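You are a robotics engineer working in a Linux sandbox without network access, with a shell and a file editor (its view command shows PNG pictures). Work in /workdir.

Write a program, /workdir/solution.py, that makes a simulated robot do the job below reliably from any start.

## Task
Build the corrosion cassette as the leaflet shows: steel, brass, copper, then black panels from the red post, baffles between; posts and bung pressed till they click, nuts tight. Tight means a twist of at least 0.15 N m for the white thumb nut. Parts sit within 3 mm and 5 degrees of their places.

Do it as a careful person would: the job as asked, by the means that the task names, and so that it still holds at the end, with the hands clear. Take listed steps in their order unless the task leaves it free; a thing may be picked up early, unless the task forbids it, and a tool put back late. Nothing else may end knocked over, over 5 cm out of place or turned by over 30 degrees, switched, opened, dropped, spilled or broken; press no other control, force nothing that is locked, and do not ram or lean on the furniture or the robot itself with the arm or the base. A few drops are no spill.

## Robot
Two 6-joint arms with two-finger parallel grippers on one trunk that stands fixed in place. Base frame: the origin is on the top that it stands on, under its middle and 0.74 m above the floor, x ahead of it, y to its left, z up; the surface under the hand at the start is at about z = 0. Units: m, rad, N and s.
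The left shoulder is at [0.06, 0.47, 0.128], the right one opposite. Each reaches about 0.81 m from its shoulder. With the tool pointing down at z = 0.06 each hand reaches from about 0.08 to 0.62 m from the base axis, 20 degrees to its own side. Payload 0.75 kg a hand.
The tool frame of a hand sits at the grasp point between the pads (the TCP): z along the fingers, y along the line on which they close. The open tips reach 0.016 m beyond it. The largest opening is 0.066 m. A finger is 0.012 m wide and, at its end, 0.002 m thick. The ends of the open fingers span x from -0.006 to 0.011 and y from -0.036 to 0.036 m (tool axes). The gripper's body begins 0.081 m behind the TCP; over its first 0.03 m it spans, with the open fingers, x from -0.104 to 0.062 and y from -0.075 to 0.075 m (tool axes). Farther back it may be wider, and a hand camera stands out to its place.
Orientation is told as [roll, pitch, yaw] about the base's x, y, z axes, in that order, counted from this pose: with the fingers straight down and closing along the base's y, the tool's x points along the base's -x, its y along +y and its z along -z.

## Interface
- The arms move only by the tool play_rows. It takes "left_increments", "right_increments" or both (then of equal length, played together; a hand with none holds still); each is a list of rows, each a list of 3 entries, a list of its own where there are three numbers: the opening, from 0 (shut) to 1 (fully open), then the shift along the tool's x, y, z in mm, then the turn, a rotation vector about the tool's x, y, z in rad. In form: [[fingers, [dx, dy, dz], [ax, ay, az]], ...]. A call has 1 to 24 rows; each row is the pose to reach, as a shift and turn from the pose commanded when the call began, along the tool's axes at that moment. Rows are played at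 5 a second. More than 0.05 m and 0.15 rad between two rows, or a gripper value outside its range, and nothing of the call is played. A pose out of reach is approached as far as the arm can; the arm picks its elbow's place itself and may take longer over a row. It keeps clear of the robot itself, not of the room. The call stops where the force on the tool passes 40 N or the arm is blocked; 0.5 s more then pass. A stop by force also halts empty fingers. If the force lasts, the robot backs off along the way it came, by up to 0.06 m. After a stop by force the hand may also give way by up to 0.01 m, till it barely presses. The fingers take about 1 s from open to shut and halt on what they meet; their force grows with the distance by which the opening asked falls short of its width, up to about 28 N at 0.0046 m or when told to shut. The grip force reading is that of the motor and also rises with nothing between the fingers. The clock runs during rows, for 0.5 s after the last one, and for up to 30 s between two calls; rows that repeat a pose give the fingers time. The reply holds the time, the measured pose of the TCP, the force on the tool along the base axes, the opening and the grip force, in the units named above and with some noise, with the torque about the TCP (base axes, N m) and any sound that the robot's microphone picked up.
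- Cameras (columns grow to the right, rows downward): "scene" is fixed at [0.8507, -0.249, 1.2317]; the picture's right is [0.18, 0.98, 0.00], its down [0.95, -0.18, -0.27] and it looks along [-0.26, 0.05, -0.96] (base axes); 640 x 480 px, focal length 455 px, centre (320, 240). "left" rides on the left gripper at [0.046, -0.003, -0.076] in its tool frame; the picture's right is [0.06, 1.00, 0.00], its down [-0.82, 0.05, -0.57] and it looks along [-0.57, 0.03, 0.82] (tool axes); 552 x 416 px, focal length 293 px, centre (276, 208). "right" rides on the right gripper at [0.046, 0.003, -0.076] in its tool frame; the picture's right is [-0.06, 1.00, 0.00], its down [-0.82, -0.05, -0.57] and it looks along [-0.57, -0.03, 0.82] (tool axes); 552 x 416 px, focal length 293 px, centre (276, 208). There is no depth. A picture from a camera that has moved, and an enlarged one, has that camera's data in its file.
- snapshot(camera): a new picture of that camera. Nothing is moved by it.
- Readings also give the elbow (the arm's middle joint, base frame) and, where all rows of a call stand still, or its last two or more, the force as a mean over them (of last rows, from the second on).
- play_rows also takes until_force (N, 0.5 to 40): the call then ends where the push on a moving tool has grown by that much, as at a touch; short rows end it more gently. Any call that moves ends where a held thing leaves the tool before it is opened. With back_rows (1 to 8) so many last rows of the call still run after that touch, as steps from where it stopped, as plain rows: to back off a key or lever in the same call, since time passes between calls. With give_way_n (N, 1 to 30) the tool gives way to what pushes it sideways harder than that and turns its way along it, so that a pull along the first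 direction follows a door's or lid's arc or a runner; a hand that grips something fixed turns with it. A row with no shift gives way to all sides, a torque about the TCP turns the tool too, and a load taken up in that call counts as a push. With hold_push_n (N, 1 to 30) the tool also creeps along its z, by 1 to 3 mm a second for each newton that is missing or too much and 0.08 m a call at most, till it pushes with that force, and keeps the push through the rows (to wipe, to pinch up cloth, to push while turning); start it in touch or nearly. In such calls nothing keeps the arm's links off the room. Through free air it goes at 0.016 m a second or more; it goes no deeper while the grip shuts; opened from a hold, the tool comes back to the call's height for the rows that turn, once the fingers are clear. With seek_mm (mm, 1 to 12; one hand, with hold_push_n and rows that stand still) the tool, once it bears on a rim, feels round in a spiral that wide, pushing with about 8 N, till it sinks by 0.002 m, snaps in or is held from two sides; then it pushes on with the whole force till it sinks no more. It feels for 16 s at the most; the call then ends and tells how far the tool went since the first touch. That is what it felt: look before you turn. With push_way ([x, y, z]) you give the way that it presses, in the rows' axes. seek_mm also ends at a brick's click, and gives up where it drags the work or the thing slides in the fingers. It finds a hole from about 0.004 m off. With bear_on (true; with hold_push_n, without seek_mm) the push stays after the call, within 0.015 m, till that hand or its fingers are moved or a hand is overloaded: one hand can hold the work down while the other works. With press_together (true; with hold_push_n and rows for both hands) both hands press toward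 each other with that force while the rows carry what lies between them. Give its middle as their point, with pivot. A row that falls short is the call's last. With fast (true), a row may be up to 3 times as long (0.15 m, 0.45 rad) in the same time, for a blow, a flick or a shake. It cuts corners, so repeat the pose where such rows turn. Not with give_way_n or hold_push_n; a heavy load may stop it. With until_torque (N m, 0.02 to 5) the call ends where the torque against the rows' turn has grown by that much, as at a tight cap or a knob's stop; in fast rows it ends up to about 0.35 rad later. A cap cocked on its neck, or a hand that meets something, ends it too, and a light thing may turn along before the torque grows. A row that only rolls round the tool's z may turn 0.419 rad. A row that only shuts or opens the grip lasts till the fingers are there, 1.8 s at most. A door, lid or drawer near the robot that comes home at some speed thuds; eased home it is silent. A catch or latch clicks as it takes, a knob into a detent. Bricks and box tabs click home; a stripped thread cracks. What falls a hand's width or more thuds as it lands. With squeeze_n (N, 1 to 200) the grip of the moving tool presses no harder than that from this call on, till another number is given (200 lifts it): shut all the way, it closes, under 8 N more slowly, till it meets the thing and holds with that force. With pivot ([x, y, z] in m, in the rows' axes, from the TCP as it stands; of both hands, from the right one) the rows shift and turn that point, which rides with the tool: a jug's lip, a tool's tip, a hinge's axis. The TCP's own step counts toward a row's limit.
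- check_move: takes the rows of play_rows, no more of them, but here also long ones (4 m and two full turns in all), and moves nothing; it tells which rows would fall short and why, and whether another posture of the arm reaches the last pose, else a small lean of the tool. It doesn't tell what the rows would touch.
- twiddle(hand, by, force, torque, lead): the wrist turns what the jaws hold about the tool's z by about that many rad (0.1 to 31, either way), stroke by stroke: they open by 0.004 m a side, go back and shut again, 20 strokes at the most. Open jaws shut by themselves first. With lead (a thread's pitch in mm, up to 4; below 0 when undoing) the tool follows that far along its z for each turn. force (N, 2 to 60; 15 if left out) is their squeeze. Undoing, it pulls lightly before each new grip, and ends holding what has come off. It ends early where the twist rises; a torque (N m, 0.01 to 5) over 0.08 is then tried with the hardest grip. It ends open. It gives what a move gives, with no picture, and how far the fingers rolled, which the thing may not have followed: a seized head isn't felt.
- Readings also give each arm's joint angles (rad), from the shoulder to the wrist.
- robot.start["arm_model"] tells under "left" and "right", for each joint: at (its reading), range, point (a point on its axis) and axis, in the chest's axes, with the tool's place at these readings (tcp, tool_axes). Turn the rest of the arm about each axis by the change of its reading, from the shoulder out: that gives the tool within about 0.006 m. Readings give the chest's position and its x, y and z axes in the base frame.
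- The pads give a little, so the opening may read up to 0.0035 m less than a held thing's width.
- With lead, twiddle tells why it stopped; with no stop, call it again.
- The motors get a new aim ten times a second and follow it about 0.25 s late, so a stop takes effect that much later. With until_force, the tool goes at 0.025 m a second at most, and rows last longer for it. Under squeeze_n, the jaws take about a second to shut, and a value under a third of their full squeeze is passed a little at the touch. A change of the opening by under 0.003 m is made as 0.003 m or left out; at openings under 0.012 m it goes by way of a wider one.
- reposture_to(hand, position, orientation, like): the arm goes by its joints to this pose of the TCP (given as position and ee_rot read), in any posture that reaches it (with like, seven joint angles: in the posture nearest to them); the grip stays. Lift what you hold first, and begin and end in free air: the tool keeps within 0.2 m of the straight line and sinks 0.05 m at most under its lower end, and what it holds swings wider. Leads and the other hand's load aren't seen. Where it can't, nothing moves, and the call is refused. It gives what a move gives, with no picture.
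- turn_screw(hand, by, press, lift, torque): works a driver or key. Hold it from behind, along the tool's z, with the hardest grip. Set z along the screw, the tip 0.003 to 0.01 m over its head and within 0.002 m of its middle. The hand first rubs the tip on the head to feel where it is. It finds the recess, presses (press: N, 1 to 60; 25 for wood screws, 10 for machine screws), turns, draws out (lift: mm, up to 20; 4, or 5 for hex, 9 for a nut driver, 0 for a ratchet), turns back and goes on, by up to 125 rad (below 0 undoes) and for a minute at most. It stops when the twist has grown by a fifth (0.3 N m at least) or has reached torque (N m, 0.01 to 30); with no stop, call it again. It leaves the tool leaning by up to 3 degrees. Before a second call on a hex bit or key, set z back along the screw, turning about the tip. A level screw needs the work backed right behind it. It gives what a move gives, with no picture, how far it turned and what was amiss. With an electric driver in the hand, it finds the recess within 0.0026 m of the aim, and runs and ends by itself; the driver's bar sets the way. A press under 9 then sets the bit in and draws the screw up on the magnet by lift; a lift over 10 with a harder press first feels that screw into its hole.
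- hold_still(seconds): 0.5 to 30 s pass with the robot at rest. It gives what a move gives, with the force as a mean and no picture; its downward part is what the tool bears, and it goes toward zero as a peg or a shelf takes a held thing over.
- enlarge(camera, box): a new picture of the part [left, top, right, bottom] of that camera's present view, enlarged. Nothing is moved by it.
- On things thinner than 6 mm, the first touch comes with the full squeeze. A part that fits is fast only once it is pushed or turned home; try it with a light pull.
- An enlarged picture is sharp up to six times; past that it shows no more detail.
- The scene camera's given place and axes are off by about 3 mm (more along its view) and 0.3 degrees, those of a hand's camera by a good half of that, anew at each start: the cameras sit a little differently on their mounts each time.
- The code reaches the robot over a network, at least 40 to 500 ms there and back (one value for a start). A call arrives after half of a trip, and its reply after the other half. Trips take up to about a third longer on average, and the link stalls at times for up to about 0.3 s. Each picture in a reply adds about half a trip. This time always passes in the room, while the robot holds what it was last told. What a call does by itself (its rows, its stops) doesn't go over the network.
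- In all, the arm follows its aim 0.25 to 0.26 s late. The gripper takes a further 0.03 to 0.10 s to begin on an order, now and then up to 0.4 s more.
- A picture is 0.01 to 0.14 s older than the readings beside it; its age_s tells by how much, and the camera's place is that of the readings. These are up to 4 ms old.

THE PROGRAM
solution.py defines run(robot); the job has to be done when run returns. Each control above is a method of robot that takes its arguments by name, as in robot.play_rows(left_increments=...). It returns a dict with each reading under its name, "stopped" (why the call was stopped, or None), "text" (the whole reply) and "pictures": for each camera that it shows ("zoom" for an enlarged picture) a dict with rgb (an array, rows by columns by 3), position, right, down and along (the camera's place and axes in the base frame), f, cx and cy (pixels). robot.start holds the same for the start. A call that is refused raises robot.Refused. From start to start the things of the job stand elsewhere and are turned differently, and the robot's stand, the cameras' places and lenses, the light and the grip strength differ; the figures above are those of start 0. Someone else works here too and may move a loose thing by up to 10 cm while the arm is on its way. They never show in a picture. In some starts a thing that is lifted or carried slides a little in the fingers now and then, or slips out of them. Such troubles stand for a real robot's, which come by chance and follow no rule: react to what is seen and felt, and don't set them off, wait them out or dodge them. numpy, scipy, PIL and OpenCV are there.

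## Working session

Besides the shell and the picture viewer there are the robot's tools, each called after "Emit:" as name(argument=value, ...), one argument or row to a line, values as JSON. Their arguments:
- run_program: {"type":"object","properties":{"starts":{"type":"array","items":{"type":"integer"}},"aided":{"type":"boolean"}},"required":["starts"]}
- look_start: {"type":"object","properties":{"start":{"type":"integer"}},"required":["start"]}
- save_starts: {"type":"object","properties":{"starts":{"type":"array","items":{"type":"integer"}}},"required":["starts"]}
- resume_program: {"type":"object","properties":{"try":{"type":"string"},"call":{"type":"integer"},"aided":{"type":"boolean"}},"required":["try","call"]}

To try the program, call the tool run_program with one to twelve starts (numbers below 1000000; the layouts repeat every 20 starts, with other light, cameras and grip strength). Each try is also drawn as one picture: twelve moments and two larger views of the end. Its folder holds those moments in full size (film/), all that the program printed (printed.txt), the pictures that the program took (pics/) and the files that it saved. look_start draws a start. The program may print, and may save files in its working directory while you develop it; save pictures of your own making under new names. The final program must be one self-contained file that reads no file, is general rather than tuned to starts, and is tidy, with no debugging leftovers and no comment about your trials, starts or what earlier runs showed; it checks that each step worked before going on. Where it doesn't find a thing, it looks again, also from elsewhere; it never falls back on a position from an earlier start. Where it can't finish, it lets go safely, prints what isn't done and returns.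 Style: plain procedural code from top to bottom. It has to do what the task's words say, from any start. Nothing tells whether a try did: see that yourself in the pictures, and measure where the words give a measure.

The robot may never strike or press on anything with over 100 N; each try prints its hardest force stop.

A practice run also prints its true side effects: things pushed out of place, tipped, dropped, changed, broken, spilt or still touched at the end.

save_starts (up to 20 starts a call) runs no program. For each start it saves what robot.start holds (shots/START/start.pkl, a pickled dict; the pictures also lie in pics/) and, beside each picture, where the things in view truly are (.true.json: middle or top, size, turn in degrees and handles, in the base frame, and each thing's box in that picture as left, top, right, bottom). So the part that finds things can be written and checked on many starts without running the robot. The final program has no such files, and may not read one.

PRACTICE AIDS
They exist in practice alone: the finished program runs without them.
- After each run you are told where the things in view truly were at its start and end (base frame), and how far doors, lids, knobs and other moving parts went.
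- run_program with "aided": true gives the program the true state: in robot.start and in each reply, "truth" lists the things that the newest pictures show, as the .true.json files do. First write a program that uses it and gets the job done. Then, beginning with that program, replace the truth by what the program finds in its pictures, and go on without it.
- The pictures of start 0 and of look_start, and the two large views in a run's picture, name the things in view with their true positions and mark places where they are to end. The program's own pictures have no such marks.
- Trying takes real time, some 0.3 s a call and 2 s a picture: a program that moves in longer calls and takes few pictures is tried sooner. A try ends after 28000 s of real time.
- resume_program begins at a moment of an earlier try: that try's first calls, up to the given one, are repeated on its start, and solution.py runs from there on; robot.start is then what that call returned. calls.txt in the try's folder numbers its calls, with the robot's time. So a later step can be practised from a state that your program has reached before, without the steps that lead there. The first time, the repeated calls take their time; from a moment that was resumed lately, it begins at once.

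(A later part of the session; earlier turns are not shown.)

View /workdir/pics/a.png

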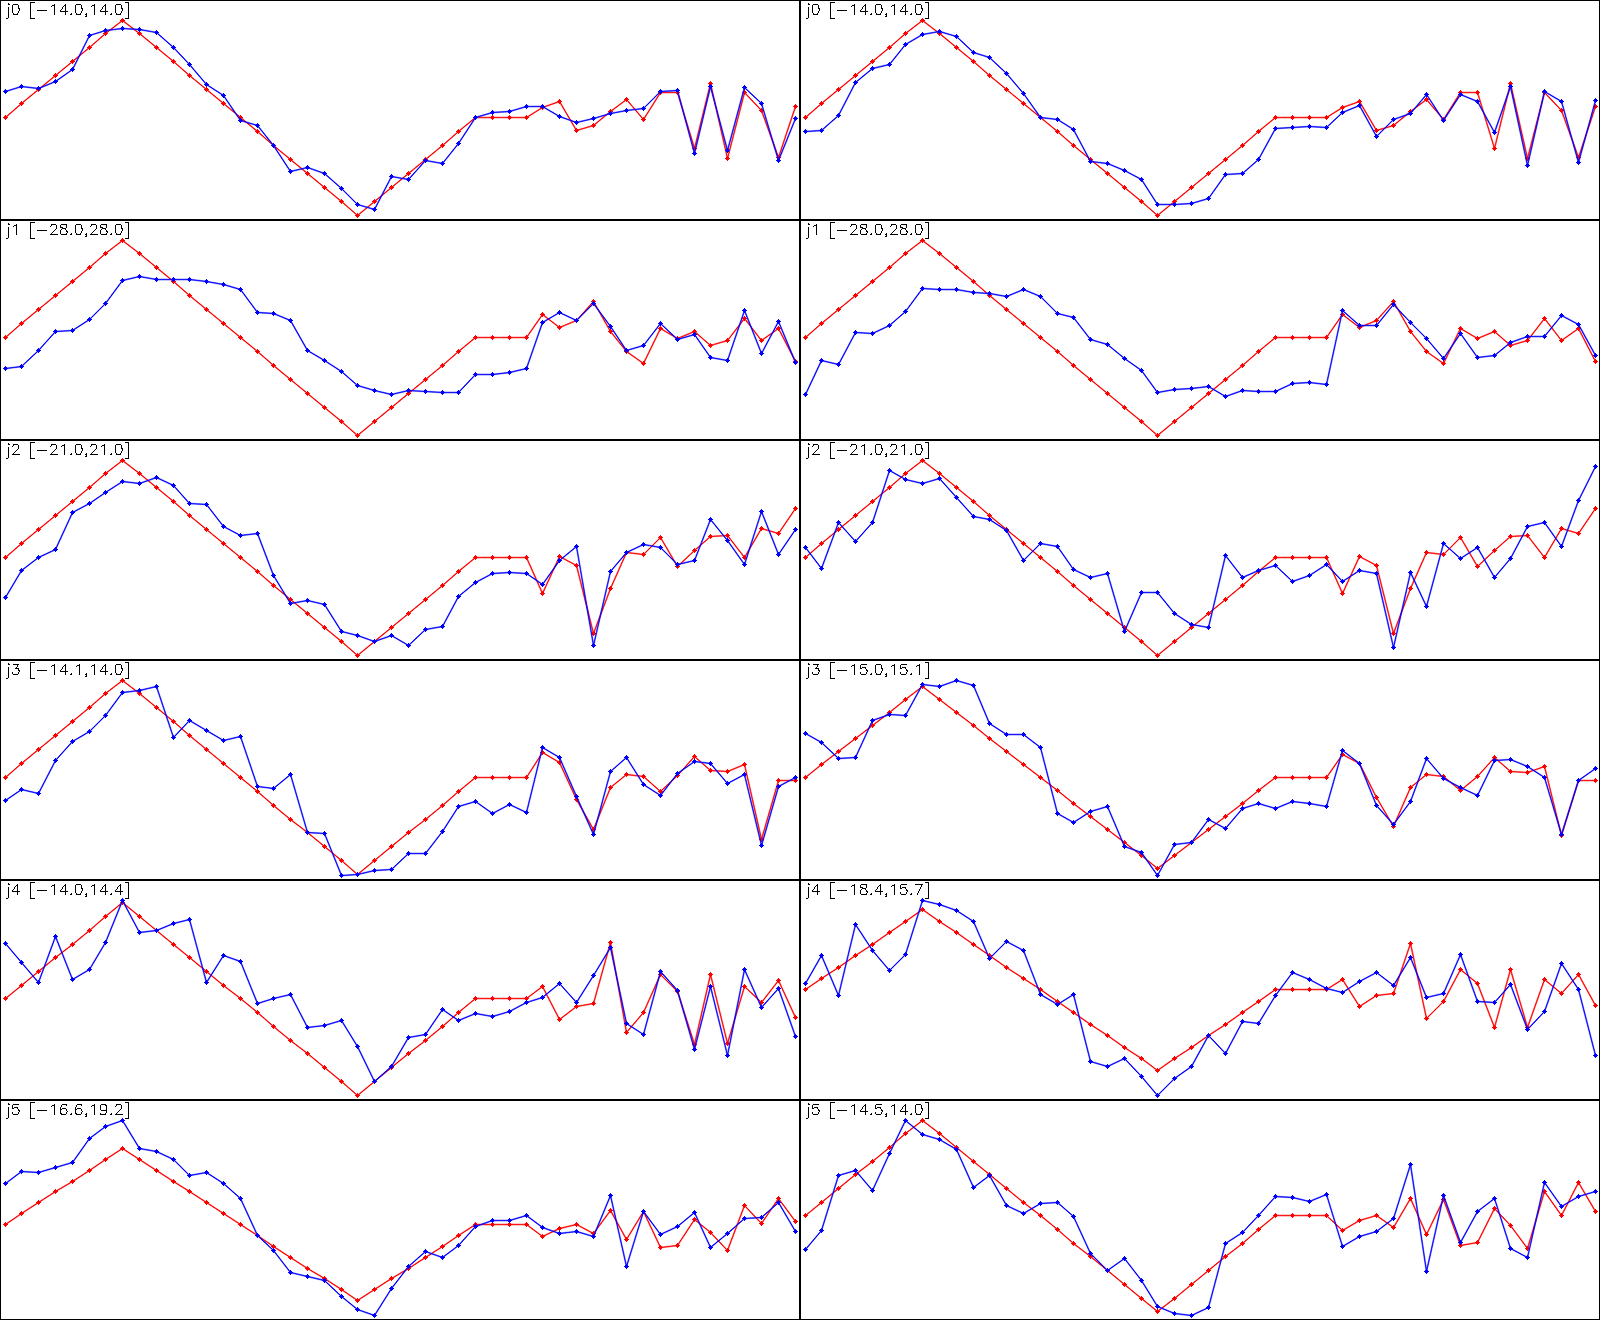

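```bash
cd /workdir; ls; ls dev; wc -l dev/*.py
```

```text
dev
pics
runs
shots
solution.py
start0
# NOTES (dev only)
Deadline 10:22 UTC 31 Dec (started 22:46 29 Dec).
cal.pkl
e1.py
e2.py
e3.py
e4.py
lay.py
lib0.py
p0_geom.py
p1_shapes.py
p2_parts.py
p3_vision.py
t1.py
t2.py
t3.py
t4.py
t5.py
t6.py
t7.py
util.py
   28 dev/e1.py
   41 dev/e2.py
   27 dev/e3.py
   35 dev/e4.py
   15 dev/lay.py
   41 dev/lib0.py
   78 dev/p0_geom.py
   72 dev/p1_shapes.py
   53 dev/p2_parts.py
  185 dev/p3_vision.py
   57 dev/t1.py
   47 dev/t2.py
   29 dev/t3.py
   31 dev/t4.py
   32 dev/t5.py
   31 dev/t6.py
   10 dev/t7.py
   18 dev/util.py
  830 total
```

```bash
cd /workdir/dev; cat p0_geom.py p1_shapes.py p2_parts.py
```

```text
import cv2
import numpy as np
from scipy.optimize import least_squares
from scipy.spatial import ConvexHull, cKDTree
from scipy.spatial.transform import Rotation

MM = 0.001
X, Y, Z = np.eye(3)
DOWN = np.diag([-1.0, 1.0, -1.0])
RANDOM = np.random.default_rng(0)


# ---------------------------------------------------------------- frames

def unit(v):
    v = np.asarray(v, float)
    return v / np.maximum(np.linalg.norm(v, axis=-1, keepdims=True), 1e-12)


def rot(vector):
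    return Rotation.from_rotvec(vector).as_matrix()


def turn(axis, degrees):
    return rot(unit(axis) * np.radians(degrees))


def rotvec(R):
    return Rotation.from_matrix(R).as_rotvec()


def frame(R=np.eye(3), p=(0, 0, 0)):
    T = np.eye(4)
    T[:3, :3] = R
    T[:3, 3] = p
    return T


def shift(x, y, z):
    """A frame shifted by so many millimetres."""
    return frame(p=np.array([x, y, z]) * MM)


def moved(T, d):
    return frame(T[:3, :3], T[:3, 3] + d)


def inv(T):
    return frame(T[:3, :3].T, -T[:3, :3].T @ T[:3, 3])


def apply(T, points):
    return np.asarray(points) @ T[:3, :3].T + T[:3, 3]


def step_of(T):
    return np.r_[T[:3, 3], rotvec(T[:3, :3])]


def frame_of(step):
    return frame(rot(step[3:]), step[:3])


def between(A, B, s):
    return A @ frame_of(s * step_of(inv(A) @ B))


def angle(a, b):
    return np.degrees(np.arccos(np.clip(unit(a) @ unit(b), -1, 1)))


def swing(a, b):
    """The shortest rotation that takes direction a to direction b."""
    return turn(np.cross(a, b), angle(a, b))


def heading(v):
    return np.degrees(np.arctan2(v[1], v[0]))


# ---------------------------------------------------------------- shapes (given in millimetres)

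def solid(corners, lined=True):
    """A convex body: its corners, its face planes and its sharp edges."""
    corners = np.array(corners, float) * MM
    planes = ConvexHull(corners).equations
    planes = planes[np.unique(np.round(planes, 6) + 0.0, axis=0, return_index=True)[1]]
    on = np.abs(corners @ planes[:, :3].T + planes[:, 3]) < 1e-7
    lines = []
    for i in range(len(corners) if lined else 0):
        for j in range(i):
            faces = planes[on[i] & on[j], :3]
            if len(faces) == 2:
                lines.append((corners[i], corners[j]))
    return dict(corners=corners, planes=planes, lines=lines)


def box(x0, x1, y0, y1, z0, z1, lined=True):
    return solid([(x, y, z) for x in (x0, x1) for y in (y0, y1) for z in (z0, z1)], lined)


def ring_points(radius, z, x=0.0, y=0.0, n=16):
    a = np.arange(n) * 2 * np.pi / n
    return np.c_[x + radius * np.cos(a), y + radius * np.sin(a), np.full(n, float(z))]


def circle(radius, z, x=0.0, y=0.0):
    return outline(ring_points(radius, z, x, y, 8 * max(4, round(radius))))


def outline(corners):
    corners = np.array(corners, float) * MM
    return list(zip(corners, np.roll(corners, -1, 0)))


def square(half, z, x=0.0, y=0.0):
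    return outline([(x + a * half, y + b * half, z) for a, b in ((1, 1), (1, -1), (-1, -1), (-1, 1))])


def rod(radius, z0, z1, x=0.0, y=0.0):
    """An upright cylinder; its side lines depend on where it is seen from."""
    body = solid(np.r_[ring_points(radius, z0, x, y), ring_points(radius, z1, x, y)], False)
    body["lines"] = circle(radius, z0, x, y) + circle(radius, z1, x, y)
    body["rod"] = np.array([radius, z0, z1, x, y]) * MM
    return body


def shape(solids, marks=()):
    """A rigid thing: solids that hide what is behind them, and points along its true edges."""
    planes = np.zeros((len(solids), max(len(s["planes"]) for s in solids), 4))
    planes[:, :, 3] = -1
    for k, s in enumerate(solids):
        planes[k, :len(s["planes"])] = s["planes"]
    lines = [line for s in solids for line in s["lines"]]
    points, ways, marked = [np.zeros((0, 3))], [np.zeros((0, 3))], [np.zeros(0, bool)]
    for k, (a, b) in enumerate(lines + list(marks)):
        n = max(1, round(np.linalg.norm(b - a) / MM))
        points.append(a + np.outer((np.arange(n) + 0.5) / n, b - a))
        ways.append(np.tile(unit(b - a), (n, 1)))
        marked.append(np.full(n, k >= len(lines)))
    points, ways, marked = np.concatenate(points), np.concatenate(ways), np.concatenate(marked)
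    u = unit(np.cross(ways, [0.31, 0.53, 0.79]))
    filled = np.zeros(len(points))
    for a in np.arange(24) * np.pi / 12:
        probe = points + 0.2 * MM * (np.cos(a) * u + np.sin(a) * np.cross(ways, u))
        filled += ((planes[:, :, :3] @ probe.T + planes[:, :, 3:]) < 0).all(1).any(0)
    keep = marked | ((np.abs(filled - 12) > 1) & (filled < 22))
    bounds = np.array([[s["corners"].min(0), s["corners"].max(0)] for s in solids])
    return dict(solids=solids, planes=planes, points=points[keep], ways=ways[keep], bounds=bounds,
                rods=[s["rod"] for s in solids if "rod" in s])


# ---------------------------------------------------------------- the kit

def tooth(x0, x1, y0, y1, z0, z1):
    outline_xz = ((x0, z0), (x1, z0), (x1, z1 - 3), (x1 - 2, z1), (x0 + 2, z1), (x0, z1 - 3))
    return solid([(x, y, z) for y in (y0, y1) for x, z in outline_xz])


def comb(slots, end, y0, y1, z0, z1):
    sides = [-end] + [x + side * 1.9 for x in slots for side in (-1, 1)] + [end]
    return [tooth(a, b, y0, y1, z0, z1) for a, b in zip(sides[::2], sides[1::2])]


def tag_holder(x, y, z):
    profile = ((1.9, 0), (6.2, 0), (6.2, 10.7), (4.1, 13.7), (3.9, 13.7), (1.9, 10.7))
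    walls = [solid([(x + end, y + side * b, z + c) for end in (-21, 21) for b, c in profile]) for side in (-1, 1)]
    return walls + [box(x + a, x + a + 3, y - 6.4, y + 6.4, z, z + 13.7) for a in (-24, 21)]


def slab(x0, x1, y0, y1, z0, z1):
    """A plate whose top is drawn but lets the rims of its holes show."""
    body = box(x0, x1, y0, y1, z0, z1)
    body["planes"] = box(x0, x1, y0, y1, z0, z1 - 1.1)["planes"]
    return body


SLOTS = range(-100, 101, 20)
RACK_SLOTS = [(x, y) for y in (75, 0, -75) for x in (-63, -21, 21, 63)]
CUPS = ((-121, 52), (-58, 52))

BASE = shape(
    [box(-170, 170, -64, 64, 0, 18)] + tag_holder(70, -52, 18)
    + [rod(3, 18, 30.6, x, y) for x in (-119, 119) for y in (-24, 24)],
    [line for x in (-148, 148) for line in circle(16.85, 18, x) + circle(10, 18, x) + square(5.6, 18, x)]
    + circle(11.85, 18, -80, -48) + circle(7, 18, -80, -48))
RAIL = shape(
    [box(-127, -111, -7, 7, 0, 22), box(111, 127, -7, 7, 0, 22), box(-111, 111, -2, 7, 0, 8),
     solid([(x, y, z) for x in (-111, 111) for y, z in ((-7, 0), (-7, 22), (-4, 22), (-2, 19.7), (-2, 0))])]
    + comb(SLOTS, 111, -2, 7, 8, 21.9), circle(4.4, 22, -119) + circle(4.4, 22, 119))
PANEL = shape([box(-1.5, 1.5, -25, 25, 0, 60)])
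TAG = shape([box(-20, 20, -1.5, 1.5, 0, 42)])
POST = shape([box(-5, 5, -5, 5, -13, 0), rod(9, 0, 69), rod(4, 69, 94.3)])
KEEPER = shape([box(-160, 160, -10, 10, 0, 12)], circle(5.4, 12, -148) + circle(5.4, 12, 148))
NUT = shape([rod(8.9, 0, 8), rod(13.6, 8, 20.6)], circle(4.2, 20.7))
BUNG = shape([rod(5, -10, 0), rod(9, 0, 20)])
RACK = shape([box(-94.4, 94.4, -135, 194, 0, 6)] + tag_holder(30, 152, 6)
             + [t for y in (-75, 0, 75) for t in comb((-63, -21, 21, 63), 75, y - 18, y + 18, 6, 20.2)])
BOARD = shape([box(-152, 177, -105, 84, 0, 6), rod(8.5, 6, 20, 123, 52)] + [rod(11.5, 6, 20, x, y) for x, y in CUPS])
FINGERS = [shape([solid([(8, s * 0.5, 15.4), (-1.2, s * 0.4, 14.1), (8, s * 2.5, 15.4), (-1.2, s * 2.4, 14.1),
                         (21, s * 25.7, -45), (21, s * 6, -45), (-25.3, s * 7, -50), (-25.3, s * 26, -50)]),
                  solid([(x, s * y, z) for y in (8, 60)
                         for x, z in ((25, -44), (26, -50), (15, -72), (-30, -72), (-30, -50))])]) for s in (-1, 1)]
```

```bash
cd /workdir/dev; cat p3_vision.py; cat util.py t1.py t3.py t6.py lay.py lib0.py
```

```text
# ---------------------------------------------------------------- pictures

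def camera_frame(picture):
    R = np.array([picture["right"], picture["down"], picture["along"]], float).T
    u, _, v = np.linalg.svd(R)
    return frame(u @ v, picture["position"])


def view_of(picture, T):
    """A picture with its lens and with the camera's frame T."""
    rgb = np.asarray(picture["rgb"])[:, :, :3]
    return dict(rgb=rgb, tone=np.log(rgb.astype(np.float32) + 25), T=T, f=picture["f"],
                centre=np.array([picture["cx"] - 0.5, picture["cy"] - 0.5]), blurred={})


def project(view, points):
    c = apply(inv(view["T"]), points)
    return view["centre"] + view["f"] * c[..., :2] / np.maximum(c[..., 2:], 1e-3)


def on_level(view, pixels, z):
    """Where the rays through these pixels meet the height z."""
    flat = (np.asarray(pixels, float) - view["centre"]) / view["f"]
    rays = np.concatenate([flat, np.ones(flat.shape[:-1] + (1,))], -1) @ view["T"][:3, :3].T
    return view["T"][:3, 3] + rays * (z - view["T"][2, 3]) / np.minimum(rays[..., 2:], -1e-3)


def inside(view, pixels, border=3):
    height, width = view["rgb"].shape[:2]
    return ((pixels > border) & (pixels < [width - 1 - border, height - 1 - border])).all(-1)


def sample(image, pixels):
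    flat = pixels.reshape(-1, pixels.shape[-2], 2).astype(np.float32)
    out = cv2.remap(image, flat[..., 0], flat[..., 1], cv2.INTER_LINEAR, borderMode=cv2.BORDER_REPLICATE)
    return out.reshape(pixels.shape[:-1] + (-1,))


def hidden(points, eye, things, grow=-0.08 * MM):
    """Which points are cut off from the eye by any of the (shape, frame) pairs."""
    out = np.zeros(len(points), bool)
    for form, T in things:
        p, e = apply(inv(T), points), apply(inv(T), eye)
        d = e - p
        d[np.abs(d) < 1e-9] = 1e-9
        for planes, (low, high) in zip(form["planes"], form["bounds"]):
            a, b = (low - abs(grow) - p) / d, (high + abs(grow) - p) / d
            near = np.flatnonzero(~out & (np.minimum(a, b).max(1).clip(0) < np.maximum(a, b).min(1).clip(None, 1)))
            if len(near):
                gap = p[near] @ planes[:, :3].T + planes[:, 3] - grow
                rate = d[near] @ planes[:, :3].T + 1e-15
                t = -gap / rate
                out[near] = np.where(rate < 0, t, 0).max(1).clip(0) < np.where(rate > 0, t, 1).min(1).clip(None, 1)
    return out


def edges_of(things, eye):
    """Points and directions along the edges of the (shape, frame) pairs, as seen from the eye."""
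    points, ways = [], []
    for form, T in things:
        p, w = [form["points"]], [form["ways"]]
        e = apply(inv(T), eye)
        for radius, z0, z1, x, y in form["rods"]:
            far = np.hypot(e[0] - x, e[1] - y)
            for sign in (-1, 1) if far > 1.2 * radius else ():
                a = np.arctan2(e[1] - y, e[0] - x) + sign * np.arccos(radius / far)
                z = np.arange(z0 + 0.5 * MM, z1, MM)
                p.append(np.c_[np.full(len(z), x + radius * np.cos(a)), np.full(len(z), y + radius * np.sin(a)), z])
                w.append(np.tile(Z, (len(z), 1)))
        points.append(apply(T, np.concatenate(p)))
        ways.append(np.concatenate(w) @ T[:3, :3].T)
    return np.concatenate(points), np.concatenate(ways)


def visible_edges(view, things, screens, most):
    """Edge points of the things that the view should show, with their directions."""
    eye = view["T"][:3, 3]
    points, ways = edges_of(things, eye)
    pixels = project(view, points)
    keep = inside(view, pixels) & ((points - eye) @ view["T"][:3, 2] > 0.02)
    keep &= np.linalg.norm(np.cross(ways, unit(points - eye)), axis=1) > 0.25
    order = np.flatnonzero(keep)
    order = order[np.random.default_rng(1).permutation(len(order))]
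    order = order[np.sort(np.unique(np.c_[pixels[order] // 3, np.round(2 * ways[order])], axis=0, return_index=True)[1])]
    order = order[:4 * most]
    order = order[~hidden(points[order], eye, things)]
    order = order[~hidden(points[order], eye, screens, 1.0 * MM)][:most]
    return points[order], ways[order]


def edge_profiles(view, points, ways, T, reach):
    """Across each edge point: how sharply the picture changes, and how a step of frame T moves the point."""
    pixels = project(view, points)
    along = unit(project(view, points + 0.1 * MM * ways) - pixels)
    across = np.c_[-along[:, 1], along[:, 0]]
    pitch = max(0.5, reach / 14)
    offsets = np.arange(-16, 17) * pitch
    blur = round(max(0.7, 0.7 * pitch), 1)
    if blur not in view["blurred"]:
        view["blurred"][blur] = cv2.GaussianBlur(view["tone"], (0, 0), blur)
    grid = pixels[:, None] + offsets[None, :, None] * across[:, None]
    span = max(1.5, pitch) * along[:, None]
    before, middle, after = (sample(view["blurred"][blur], grid + s * span) for s in (-1, 0, 1))
    mean = (before + middle + after) / 3
    change = (mean[:, 2:] - mean[:, :-2]) / (2 * pitch)
    drift = (after - before)[:, 1:-1] / (2 * max(1.5, pitch))
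    size = [np.sqrt(c.mean(2) ** 2 + 4 * c.var(2)) * blur for c in (change, drift)]
    strength = np.maximum(size[0] - size[1], 0) * inside(view, grid[:, 1:-1], 1)
    arms = points - T[:3, 3]
    moves = [np.tile(a, (len(points), 1)) for a in T[:3, :3].T] + [np.cross(a, arms) for a in T[:3, :3].T]
    rates = np.stack([((project(view, points + 1e-5 * m) - pixels) * across).sum(1) / 1e-5 for m in moves], 1)
    return strength, offsets[1:-1], rates, pixels


def edge_peaks(strength, offsets):
    """The crests of the profiles: their exact offsets, and weights that saturate with contrast."""
    a, b, c = strength[:, :-2], strength[:, 1:-1], strength[:, 2:]
    crest = (b > a) & (b >= c) & (b > 0.004)
    where = offsets[1:-1] + (offsets[1] - offsets[0]) * 0.5 * (c - a) / np.maximum(2 * b - a - c, 1e-9) * crest
    return where, crest * b ** 2 / (b ** 2 + 0.016 ** 2) * (b / (b.max(1, keepdims=True) + 1e-9)) ** 0.3


def fit(views, parts, guess, spread, screens=(), search=True, most=350):
    """Fit the frame of a rigid group of (shape, local frame) pairs to the edges in the views.

    spread is the covariance of the guess, as a step in its own axes. Returns the frame, its
    covariance and the share of its edges that were found."""
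    values, vectors = np.linalg.eigh(spread)
    root = vectors * np.sqrt(np.maximum(values, 1e-14))
    T, z, left = guess, np.zeros(6), np.eye(6)
    share, count = 0.0, 0
    for stage in range(5):
        things = [(form, T @ local) for form, local in parts]
        rows = []
        for view in views:
            points, ways = visible_edges(view, things, screens, most)
            if len(points) < 4:
                continue
            rates = edge_profiles(view, points, ways, T, 7)[2] @ root
            doubt = np.percentile(np.linalg.norm(rates @ left, axis=1), 80)
            reach = np.clip(2.5 * doubt, 7, 70)
            strength, offsets = edge_profiles(view, points, ways, T, reach)[:2]
            rows.append(edge_peaks(strength, offsets) + (rates, np.full(len(points), offsets[1] - offsets[0])))
        if not rows:
            return guess, spread, 0.0, 0
        where, weight, rates, pitch = (np.concatenate(column) for column in zip(*rows))
        trust = min(1.0, 60 / len(pitch))
        dz = np.zeros(6)
        if search and stage < 2:
            grid = np.arange(-16, 17)
            table = (weight[:, :, None] * np.exp(-0.5 * ((where / pitch[:, None])[:, :, None] - grid) ** 2)).max(1)
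            pool = RANDOM.normal(size=(2500, 6)) @ left.T
            pool[0] = 0
            for size in (0.4, 0.25, 0.15, 0.08, 0):
                slots = np.clip(np.rint(pool @ (rates / pitch[:, None]).T).astype(int) + 16, 0, 32)
                score = 2 * trust * table[np.arange(len(pitch)), slots].sum(1) - 0.5 * ((z + pool) ** 2).sum(1)
                best = pool[np.argsort(-score)[:30]]
                pool = np.r_[best, np.repeat(best, 25, 0) + size * RANDOM.normal(size=(750, 6)) @ left.T]
            dz = best[0]
        for width in (2.5, 2.0, 1.6, 1.6, 1.6) if stage < 4 else (1.6, 1.6, 1.6):
            miss = where - (rates @ dz)[:, None]
            near = weight * np.exp(-0.5 * (miss / (width * pitch[:, None])) ** 2)
            total = near.sum(1)
            pull = (near * miss).sum(1) / (total + 1e-9)
            sure = trust * total / (total + 0.15) / (1.2 * pitch) ** 2
            knowledge = (rates * sure[:, None]).T @ rates + np.eye(6)
            dz = dz + np.linalg.solve(knowledge, rates.T @ (sure * pull) - z - dz)
        share, count = float(np.mean(near.max(1) > 0.15)), len(pitch)
        z = z + dz
        T = guess @ frame_of(root @ z)
        left = np.linalg.cholesky(np.linalg.inv(knowledge) * 9 + np.eye(6) * 0.3 ** (2 * stage + 2))
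    return T, root @ np.linalg.inv(knowledge) @ root.T, share, count


def doubt_of(millimetres, degrees):
    return np.diag(np.r_[np.ones(3) * millimetres * MM, np.radians(np.ones(3) * degrees)] ** 2)


def doubt_about(T, centre, spread):
    """The covariance of frame T when it is uncertain as if fixed to the frame centre with that spread."""
    R, p = T[:3, :3].T @ centre[:3, :3], apply(inv(centre), T[:3, 3])
    A = np.block([[R, -R @ np.cross(np.eye(3), p)], [np.zeros((3, 3)), R]])
    return A @ spread @ A.T
import pickle, numpy as np, glob, cv2
from PIL import Image
def load(run):
    f=glob.glob(f'/workdir/runs/{run}*/log.pkl')[0]
    return pickle.load(open(f,'rb'))
def pics(L,tag=None):
    out=[]
    for l in L:
        if l['pics'] and l['name']!='start' and (tag is None or l['tag']==tag):
            for k,p in l['pics'].items(): out.append((l,p))
    return out
def sheet(ims,name,cols=3,scale=1):
    ims=[cv2.resize(i,None,fx=scale,fy=scale,interpolation=cv2.INTER_AREA if scale<1 else cv2.INTER_CUBIC) if scale!=1 else i for i in ims]
    h=max(i.shape[0] for i in ims);w=max(i.shape[1] for i in ims)
    W=np.zeros((h*((len(ims)+cols-1)//cols),w*cols,3),np.uint8)
    for k,i in enumerate(ims):
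        W[h*(k//cols):h*(k//cols)+i.shape[0],w*(k%cols):w*(k%cols)+i.shape[1]]=i
    Image.fromarray(W).save('/workdir/pics/'+name+'.png')
from util import *
for f in ('p0_geom','p1_shapes','p2_parts','p3_vision'): exec(open(f+'.py').read())
def overlay(view,things,screens=(),scale=2,col=(255,0,255)):
    im=cv2.resize(view['rgb'],None,fx=scale,fy=scale,interpolation=cv2.INTER_CUBIC).copy()
    pts,_=visible_edges(view,things,screens,4000)
    for u in project(view,pts):
        cv2.circle(im,tuple(np.rint((u+0.5)*scale-0.5).astype(int).tolist()),0 if scale<2 else 1,col,-1)
    return im
def tool(r,h): return frame(Rotation.from_euler('xyz',r[h+'_ee_rot']).as_matrix()@DOWN,r[h+'_position'])
FING=[shape([solid([(8,s*.5,15.4),(-1.2,s*.4,14.1),(8,s*2.5,15.4),(-1.2,s*2.4,14.1),(21,s*25.7,-45),(21,s*6,-45),(-25.3,s*7,-50),(-25.3,s*26,-50)]),
      solid([(x,s*y,z) for x,z in((25,-44),(26,-50),(15,-72),(-30,-72),(-30,-50)) for y in(8,60)])]) for s in(-1,1)]
def fingers(T,w): return [(FING[0],T@shift(0,-w*500,0)),(FING[1],T@shift(0,w*500,0))]
def groups(L,tags=None):
    "lists of views taken at one hand pose"
    G=[];cur=None
    for l in L:
        if l['name'] in('snapshot','enlarge') and l['args']['camera']!='scene' and (tags is None or l['tag'] in tags):
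            p=list(l['pics'].values())[0];h=l['args']['camera']
            if cur is None:
                cur=dict(views=[],tag=l['tag'],h=h,r=l['last'],scr=fingers(tool(l['last'],h),l['last'][h+'_width']));G.append(cur)
            cur['views'].append(view_of(p,camera_frame(p)))
        else: cur=None
    return G
def escore(G,form):
    s=0;n=0
    for g in G:
        for v in g['views']:
            pts,ways=visible_edges(v,[(form,g['T'])],g['scr'],3000)
            if len(pts)<4: continue
            st,off,_,_=edge_profiles(v,pts,ways,g['T'],7)
            w,k=edge_peaks(st,off)
            s+=((k*np.exp(-0.5*(w/0.9)**2)).max(1)-0.25).sum()
    return s
def dimfit(G,build,par,keys,rounds=2,rng=1.5):
    for it in range(rounds):
        form=build(**par)
        for g in G:
            g['T'],cov,sh,n=fit(g['views'],[(form,np.eye(4))],g['T'],doubt_about(g['T'],g['views'][0]['T'],doubt_of(1.5,.5)),g['scr'],most=800)
        for k in keys:
            xs=par[k]+np.linspace(-rng,rng,9)/(1+2*it)
            sc=[escore(G,build(**{**par,k:x})) for x in xs]
            par[k]=round(float(xs[np.argmax(sc)]),2)
        print(par,flush=True)
    return par
import inspect
def defaults(f): return {k:v.default for k,v in inspect.signature(f).parameters.items()}
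def plot(series,name,w=800,h=220,cols=2):
    "series: list of (title,[arrays])"
    ims=[]
    for title,ys in series:
        im=np.full((h,w,3),255,np.uint8);lo=min(np.min(y) for y in ys);hi=max(np.max(y) for y in ys)+1e-9
        for y,c in zip(ys,[(255,0,0),(0,0,255),(0,160,0),(0,0,0)]):
            P=np.c_[np.linspace(5,w-5,len(y)),h-5-(np.array(y)-lo)/(hi-lo)*(h-25)].astype(np.int32)
            cv2.polylines(im,[P],False,c,1,cv2.LINE_AA)
            for p in P: cv2.circle(im,tuple(p.tolist()),2,c,-1)
        cv2.putText(im,f'{title} [{lo:.1f},{hi:.1f}]',(5,14),0,.5,(0,0,0));cv2.rectangle(im,(0,0),(w-1,h-1),(0,0,0));ims.append(im)
    sheet(ims,name,cols)
exec(open('t1.py').read())
import sys
def kin(model,q):
    T=np.eye(4);J=[]
    for k in range(7):
        if k==2: continue
        a=unit(model['axis'][k]);p=np.array(model['point'][k])+[0,0,.128]
        J.append((T[:3,:3]@a,apply(T,p)))
        R=rot(a*(q[k]-model['at'][k]));T=T@frame(R,p-R@p)
    u,_,v=np.linalg.svd(np.array(model['tool_axes']).T)
    T=T@frame(u@v,np.array(model['tcp'])+[0,0,.128])
    return T,np.array([np.r_[np.cross(a,T[:3,3]-p),a] for a,p in J]).T,J
if __name__=='__main__':
  out={}
  for run,B0,R0_ in(('006_start9',frame(turn(Z,90),(0.483,-0.016,0)),frame(turn(Z,90),(.55,-.3,0))),('006_start12',frame(turn(Z,109),(0.515,0.011,0)),frame(turn(Z,92),(.544,-.309,0)))):
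    L=load(run);model=L[0]['r']['arm_model']
    F0=frame(np.eye(3),(.516,.32,0))
    objs={'base':([(BASE,np.eye(4))],B0),'rack':([(RACK,np.eye(4))]+[(PANEL,shift(x,y,6)) for x,y in RACK_SLOTS if (x,y)!=(63,75)],R0_),
      'board':([(BOARD,np.eye(4)),(KEEPER,shift(0,0,14)),(RAIL,shift(-1,-46,6)),(RAIL,shift(-1,-88,6))]+[(POST,shift(x,y,20)) for x,y in CUPS],F0)}
    D=[]
    for g in groups(L,['cal','fine']):
        h=g['h'];r=g['r'];v=g['views'][0]
        Tt=tool(r,h);Tk,J,_=kin(model[h],r[h+'_joint angles'])
        for n,(parts,T0) in objs.items():
            T,cov,sh,cnt=fit([v],parts,T0,doubt_about(T0,v['T'],doubt_of(7,2.5)),g['scr'])
            if cnt>200 and sh>.75: D.append(dict(h=h,n=n,tag=g['tag'],T=T,cov=cov,r=r,Tt=Tt,Tk=Tk,J=J,sh=sh,C=v['T']))
    e=np.array([step_of(inv(d['Tt'])@d['Tk']) for d in D]);print(len(D),'fk vs reading',np.round(e.std(0)*1000,2),np.round(e.mean(0)*1000,2))
    out[run]=(D,objs,model)
  pickle.dump({k:(v[0],{n:o[1] for n,o in v[1].items()},v[2]) for k,v in out.items()},open('cal.pkl','wb'))
exec(open('t3.py').read().split("if __name__")[0])
exec('def grav'+open('t4.py').read().split("for run,(D")[0].split('def grav')[1])
np.set_printoptions(linewidth=200,suppress=True,precision=2)
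def ikn(model,T,q):
    q=np.array(q,float)
    for i in range(8):
        K,J,_=kin(model,q);e=np.r_[T[:3,3]-K[:3,3],rotvec(T[:3,:3]@K[:3,:3].T)]
        q[[0,1,3,4,5,6]]+=np.linalg.solve(J,e)
    return q[[0,1,3,4,5,6]]
for run in('006_start9','006_start12'):
  L=load(run);model=L[0]['r']['arm_model']
  for h in('left','right'):
    rows=[l for l in L if l['name']=='play_rows' and h+'_increments' in l['args']]
    def sim(x):
        C=tool(L[0]['r'],h)@frame_of(x);o=[]
        for l in rows:
            a=l['args'][h+'_increments'][-1];C=C@frame(rot(a[2]),np.array(a[1])*MM);o.append(C)
        return o
    Tm=[tool(l['r'],h) for l in rows]
    r=least_squares(lambda x:np.concatenate([step_of(inv(a)@b)/[.003,.003,.003,.01,.01,.01] for a,b in zip(sim(x),Tm)]),np.zeros(6),loss='soft_l1')
    C=sim(r.x);print(run,h,'start cmd offset',r.x*1000)
    E=[];TA=[];DQ=[];GG=[];qp=None
    for l,c,t in zip(rows,C,Tm):
        q0=l['r'][h+'_joint angles'];qc=ikn(model[h],c,q0);qm=ikn(model[h],t,q0);J=kin(model[h],q0)[1]
        E.append(qc-qm);TA.append(-J.T@np.r_[l['r'][h+'_wrist_force'],l['r'][h+'_wrist_torque']]);DQ.append(qm-(qp if qp is not None else qm));qp=qm;GG.append(grav(model[h],q0))
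    E,TA,DQ,GG=map(np.array,(E,TA,DQ,GG));f=np.array([l['tag']=='fine' for l in rows])
    for j in range(6):
        A=np.c_[TA[f,j],np.ones(f.sum())];k=np.linalg.lstsq(A,E[f,j],rcond=None)[0]
        mv=f&(np.abs(DQ[:,j])>.002);B=np.c_[np.sign(DQ[mv,j]),np.ones(mv.sum())];b=np.linalg.lstsq(B,E[mv,j],rcond=None)[0];bt=np.linalg.lstsq(B,TA[mv,j],rcond=None)[0]
        A2=np.c_[TA[~f,j],GG[~f,j],np.sign(DQ[~f,j]),np.ones((~f).sum())];k2=np.linalg.lstsq(A2,E[~f,j],rcond=None)[0]
        print(j,'kp %.0f off %.1f res %.2f mrad | band %.1f mid %.1f sd %.1f (n %d) tau band %.2f mid %.2f'%(1/k[0],k[1]*1e3,np.std(A@k-E[f,j])*1e3,b[0]*1e3,b[1]*1e3,np.std(B@b-E[mv,j])*1e3,mv.sum(),bt[0],bt[1]),'| wide',k2*1e3,'%.1f'%(np.std(A2@k2-E[~f,j])*1e3), 'sdE %.1f'%(E[~f,j].std()*1e3))
import json,glob,numpy as np
def truth(i):
    out={}
    for f in glob.glob(f'/workdir/shots/{i%20}/pics/*.true.json'):
        for t in json.load(open(f))['things']: out[(t['name'],tuple(t['centre']))]=t
    return list(out.values())
if __name__=='__main__':
  for i in range(20):
    b=[t for t in truth(i) if t['name']=='cassette base'][0]
    a=np.radians(b['yaw']);R=np.array([[np.cos(a),-np.sin(a)],[np.sin(a),np.cos(a)]]);c=np.array(b['centre'][:2])
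    s=f"{i:2d} {c} {b['yaw']:5.0f} "
    for n,p in dict(red=(-148,0),green=(148,0),bung=(-80,-48),tag=(70,-52),s0=(-100,0),mid=(0,0),s10=(100,0)).items():
        q=c+R@np.array(p)/1000
        s+=f"{n} {np.hypot(*(q-[.06,.47]))*1000:.0f}/{np.hypot(*(q-[.06,-.47]))*1000:.0f} "
    print(s)
import numpy as np, pickle, time
from scipy.spatial.transform import Rotation as Rot
R0=np.diag([-1.,1,-1])
LOG=[]
S={}
def rv(v): return Rot.from_rotvec(v).as_matrix()
def vr(R): return Rot.from_matrix(R).as_rotvec()
def mk(R,p):
    T=np.eye(4);T[:3,:3]=R;T[:3,3]=p;return T
def pose(h):
    r=S['r'];return mk(Rot.from_euler('xyz',r[h+'_ee_rot']).as_matrix()@R0,r[h+'_position'])
def call(name,tag=None,**k):
    t=time.perf_counter()
    r=getattr(S['robot'],name)(**k)
    if 'left_position' in r: S['r']=r
    LOG.append(dict(name=name,tag=tag,args=k,r={a:b for a,b in r.items() if a not in('pictures',)},pics=r.get('pictures'),dt=time.perf_counter()-t,last={a:b for a,b in S['r'].items() if a not in('pictures','text','truth')}))
    return r
def init(robot):
    S['robot']=robot;S['r']=robot.start;S['g']={'left':1,'right':1}
    LOG.append(dict(name='start',tag=None,args={},r={a:b for a,b in robot.start.items() if a!='pictures'},pics=robot.start['pictures'],dt=0))
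def save(): pickle.dump(LOG,open('log.pkl','wb'))
def rel(h,d,w,g=None,step=0.03,astep=0.1,hold=0,**k):
    if g is not None:S['g'][h]=g
    n=int(max(1,np.ceil(np.linalg.norm(d)/step),np.ceil(np.linalg.norm(w)/astep)))
    n=min(n,24-hold)
    rows=[[S['g'][h],[float(x) for x in np.array(d)*1000*min(1,(i+1)/n)],[float(x) for x in np.array(w)*min(1,(i+1)/n)]] for i in range(n+hold)]
    return call('play_rows',**{h+'_increments':rows},**k)
def go(h,T,g=None,n=1,**k):
    for i in range(n):
        D=np.linalg.inv(pose(h))@T
        r=rel(h,D[:3,3],vr(D[:3,:3]),g,**k)
    return r
def ori(yaw=0,tilt=0,az=0):
    "tool down with yaw, then tilted so that z leans toward azimuth az (degrees)"
    a=np.radians(az)
    return rv(np.radians(tilt)*np.array([np.sin(a),-np.cos(a),0]))@rv([0,0,np.radians(yaw)])@R0
def snap(c,tag=None): return call('snapshot',tag=tag,camera=c)['pictures'][c]
def zoom(c,box,tag=None): return call('enlarge',tag=tag,camera=c,box=[int(x) for x in box])['pictures']['zoom']
def proj(p,X):
    d=np.asarray(X)-p['position'];z=d@p['along']
    return np.stack([p['cx']+p['f']*(d@p['right'])/z,p['cy']+p['f']*(d@p['down'])/z],-1)
```

```bash
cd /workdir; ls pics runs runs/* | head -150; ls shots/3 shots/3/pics
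```

```text
pics:
a.png
all.png
all1.png
b.png
leaf.png

runs:
002_start0
003_start0
004_start0
004_start9
005_start9
006_start12
006_start9
007_start9

runs/002_start0:
calls.txt
film
film.png
pics
printed.txt
solution.py

runs/003_start0:
calls.txt
film
film.png
pics
printed.txt
solution.py

runs/004_start0:
calls.txt
film
film.png
log.pkl
pics
printed.txt
solution.py

runs/004_start9:
calls.txt
film
film.png
log.pkl
pics
printed.txt
solution.py

runs/005_start9:
calls.txt
film
film.png
log.pkl
pics
printed.txt
solution.py

runs/006_start12:
calls.txt
film
film.png
log.pkl
pics
printed.txt
solution.py

runs/006_start9:
calls.txt
film
film.png
log.pkl
pics
printed.txt
solution.py

runs/007_start9:
calls.txt
film
film.png
log.pkl
pics
printed.txt
solution.py
shots/3:
pics
start.pkl

shots/3/pics:
000_left.json
000_left.png
000_left.true.json
000_right.json
000_right.png
000_right.true.json
000_scene.json
000_scene.png
000_scene.true.json
```

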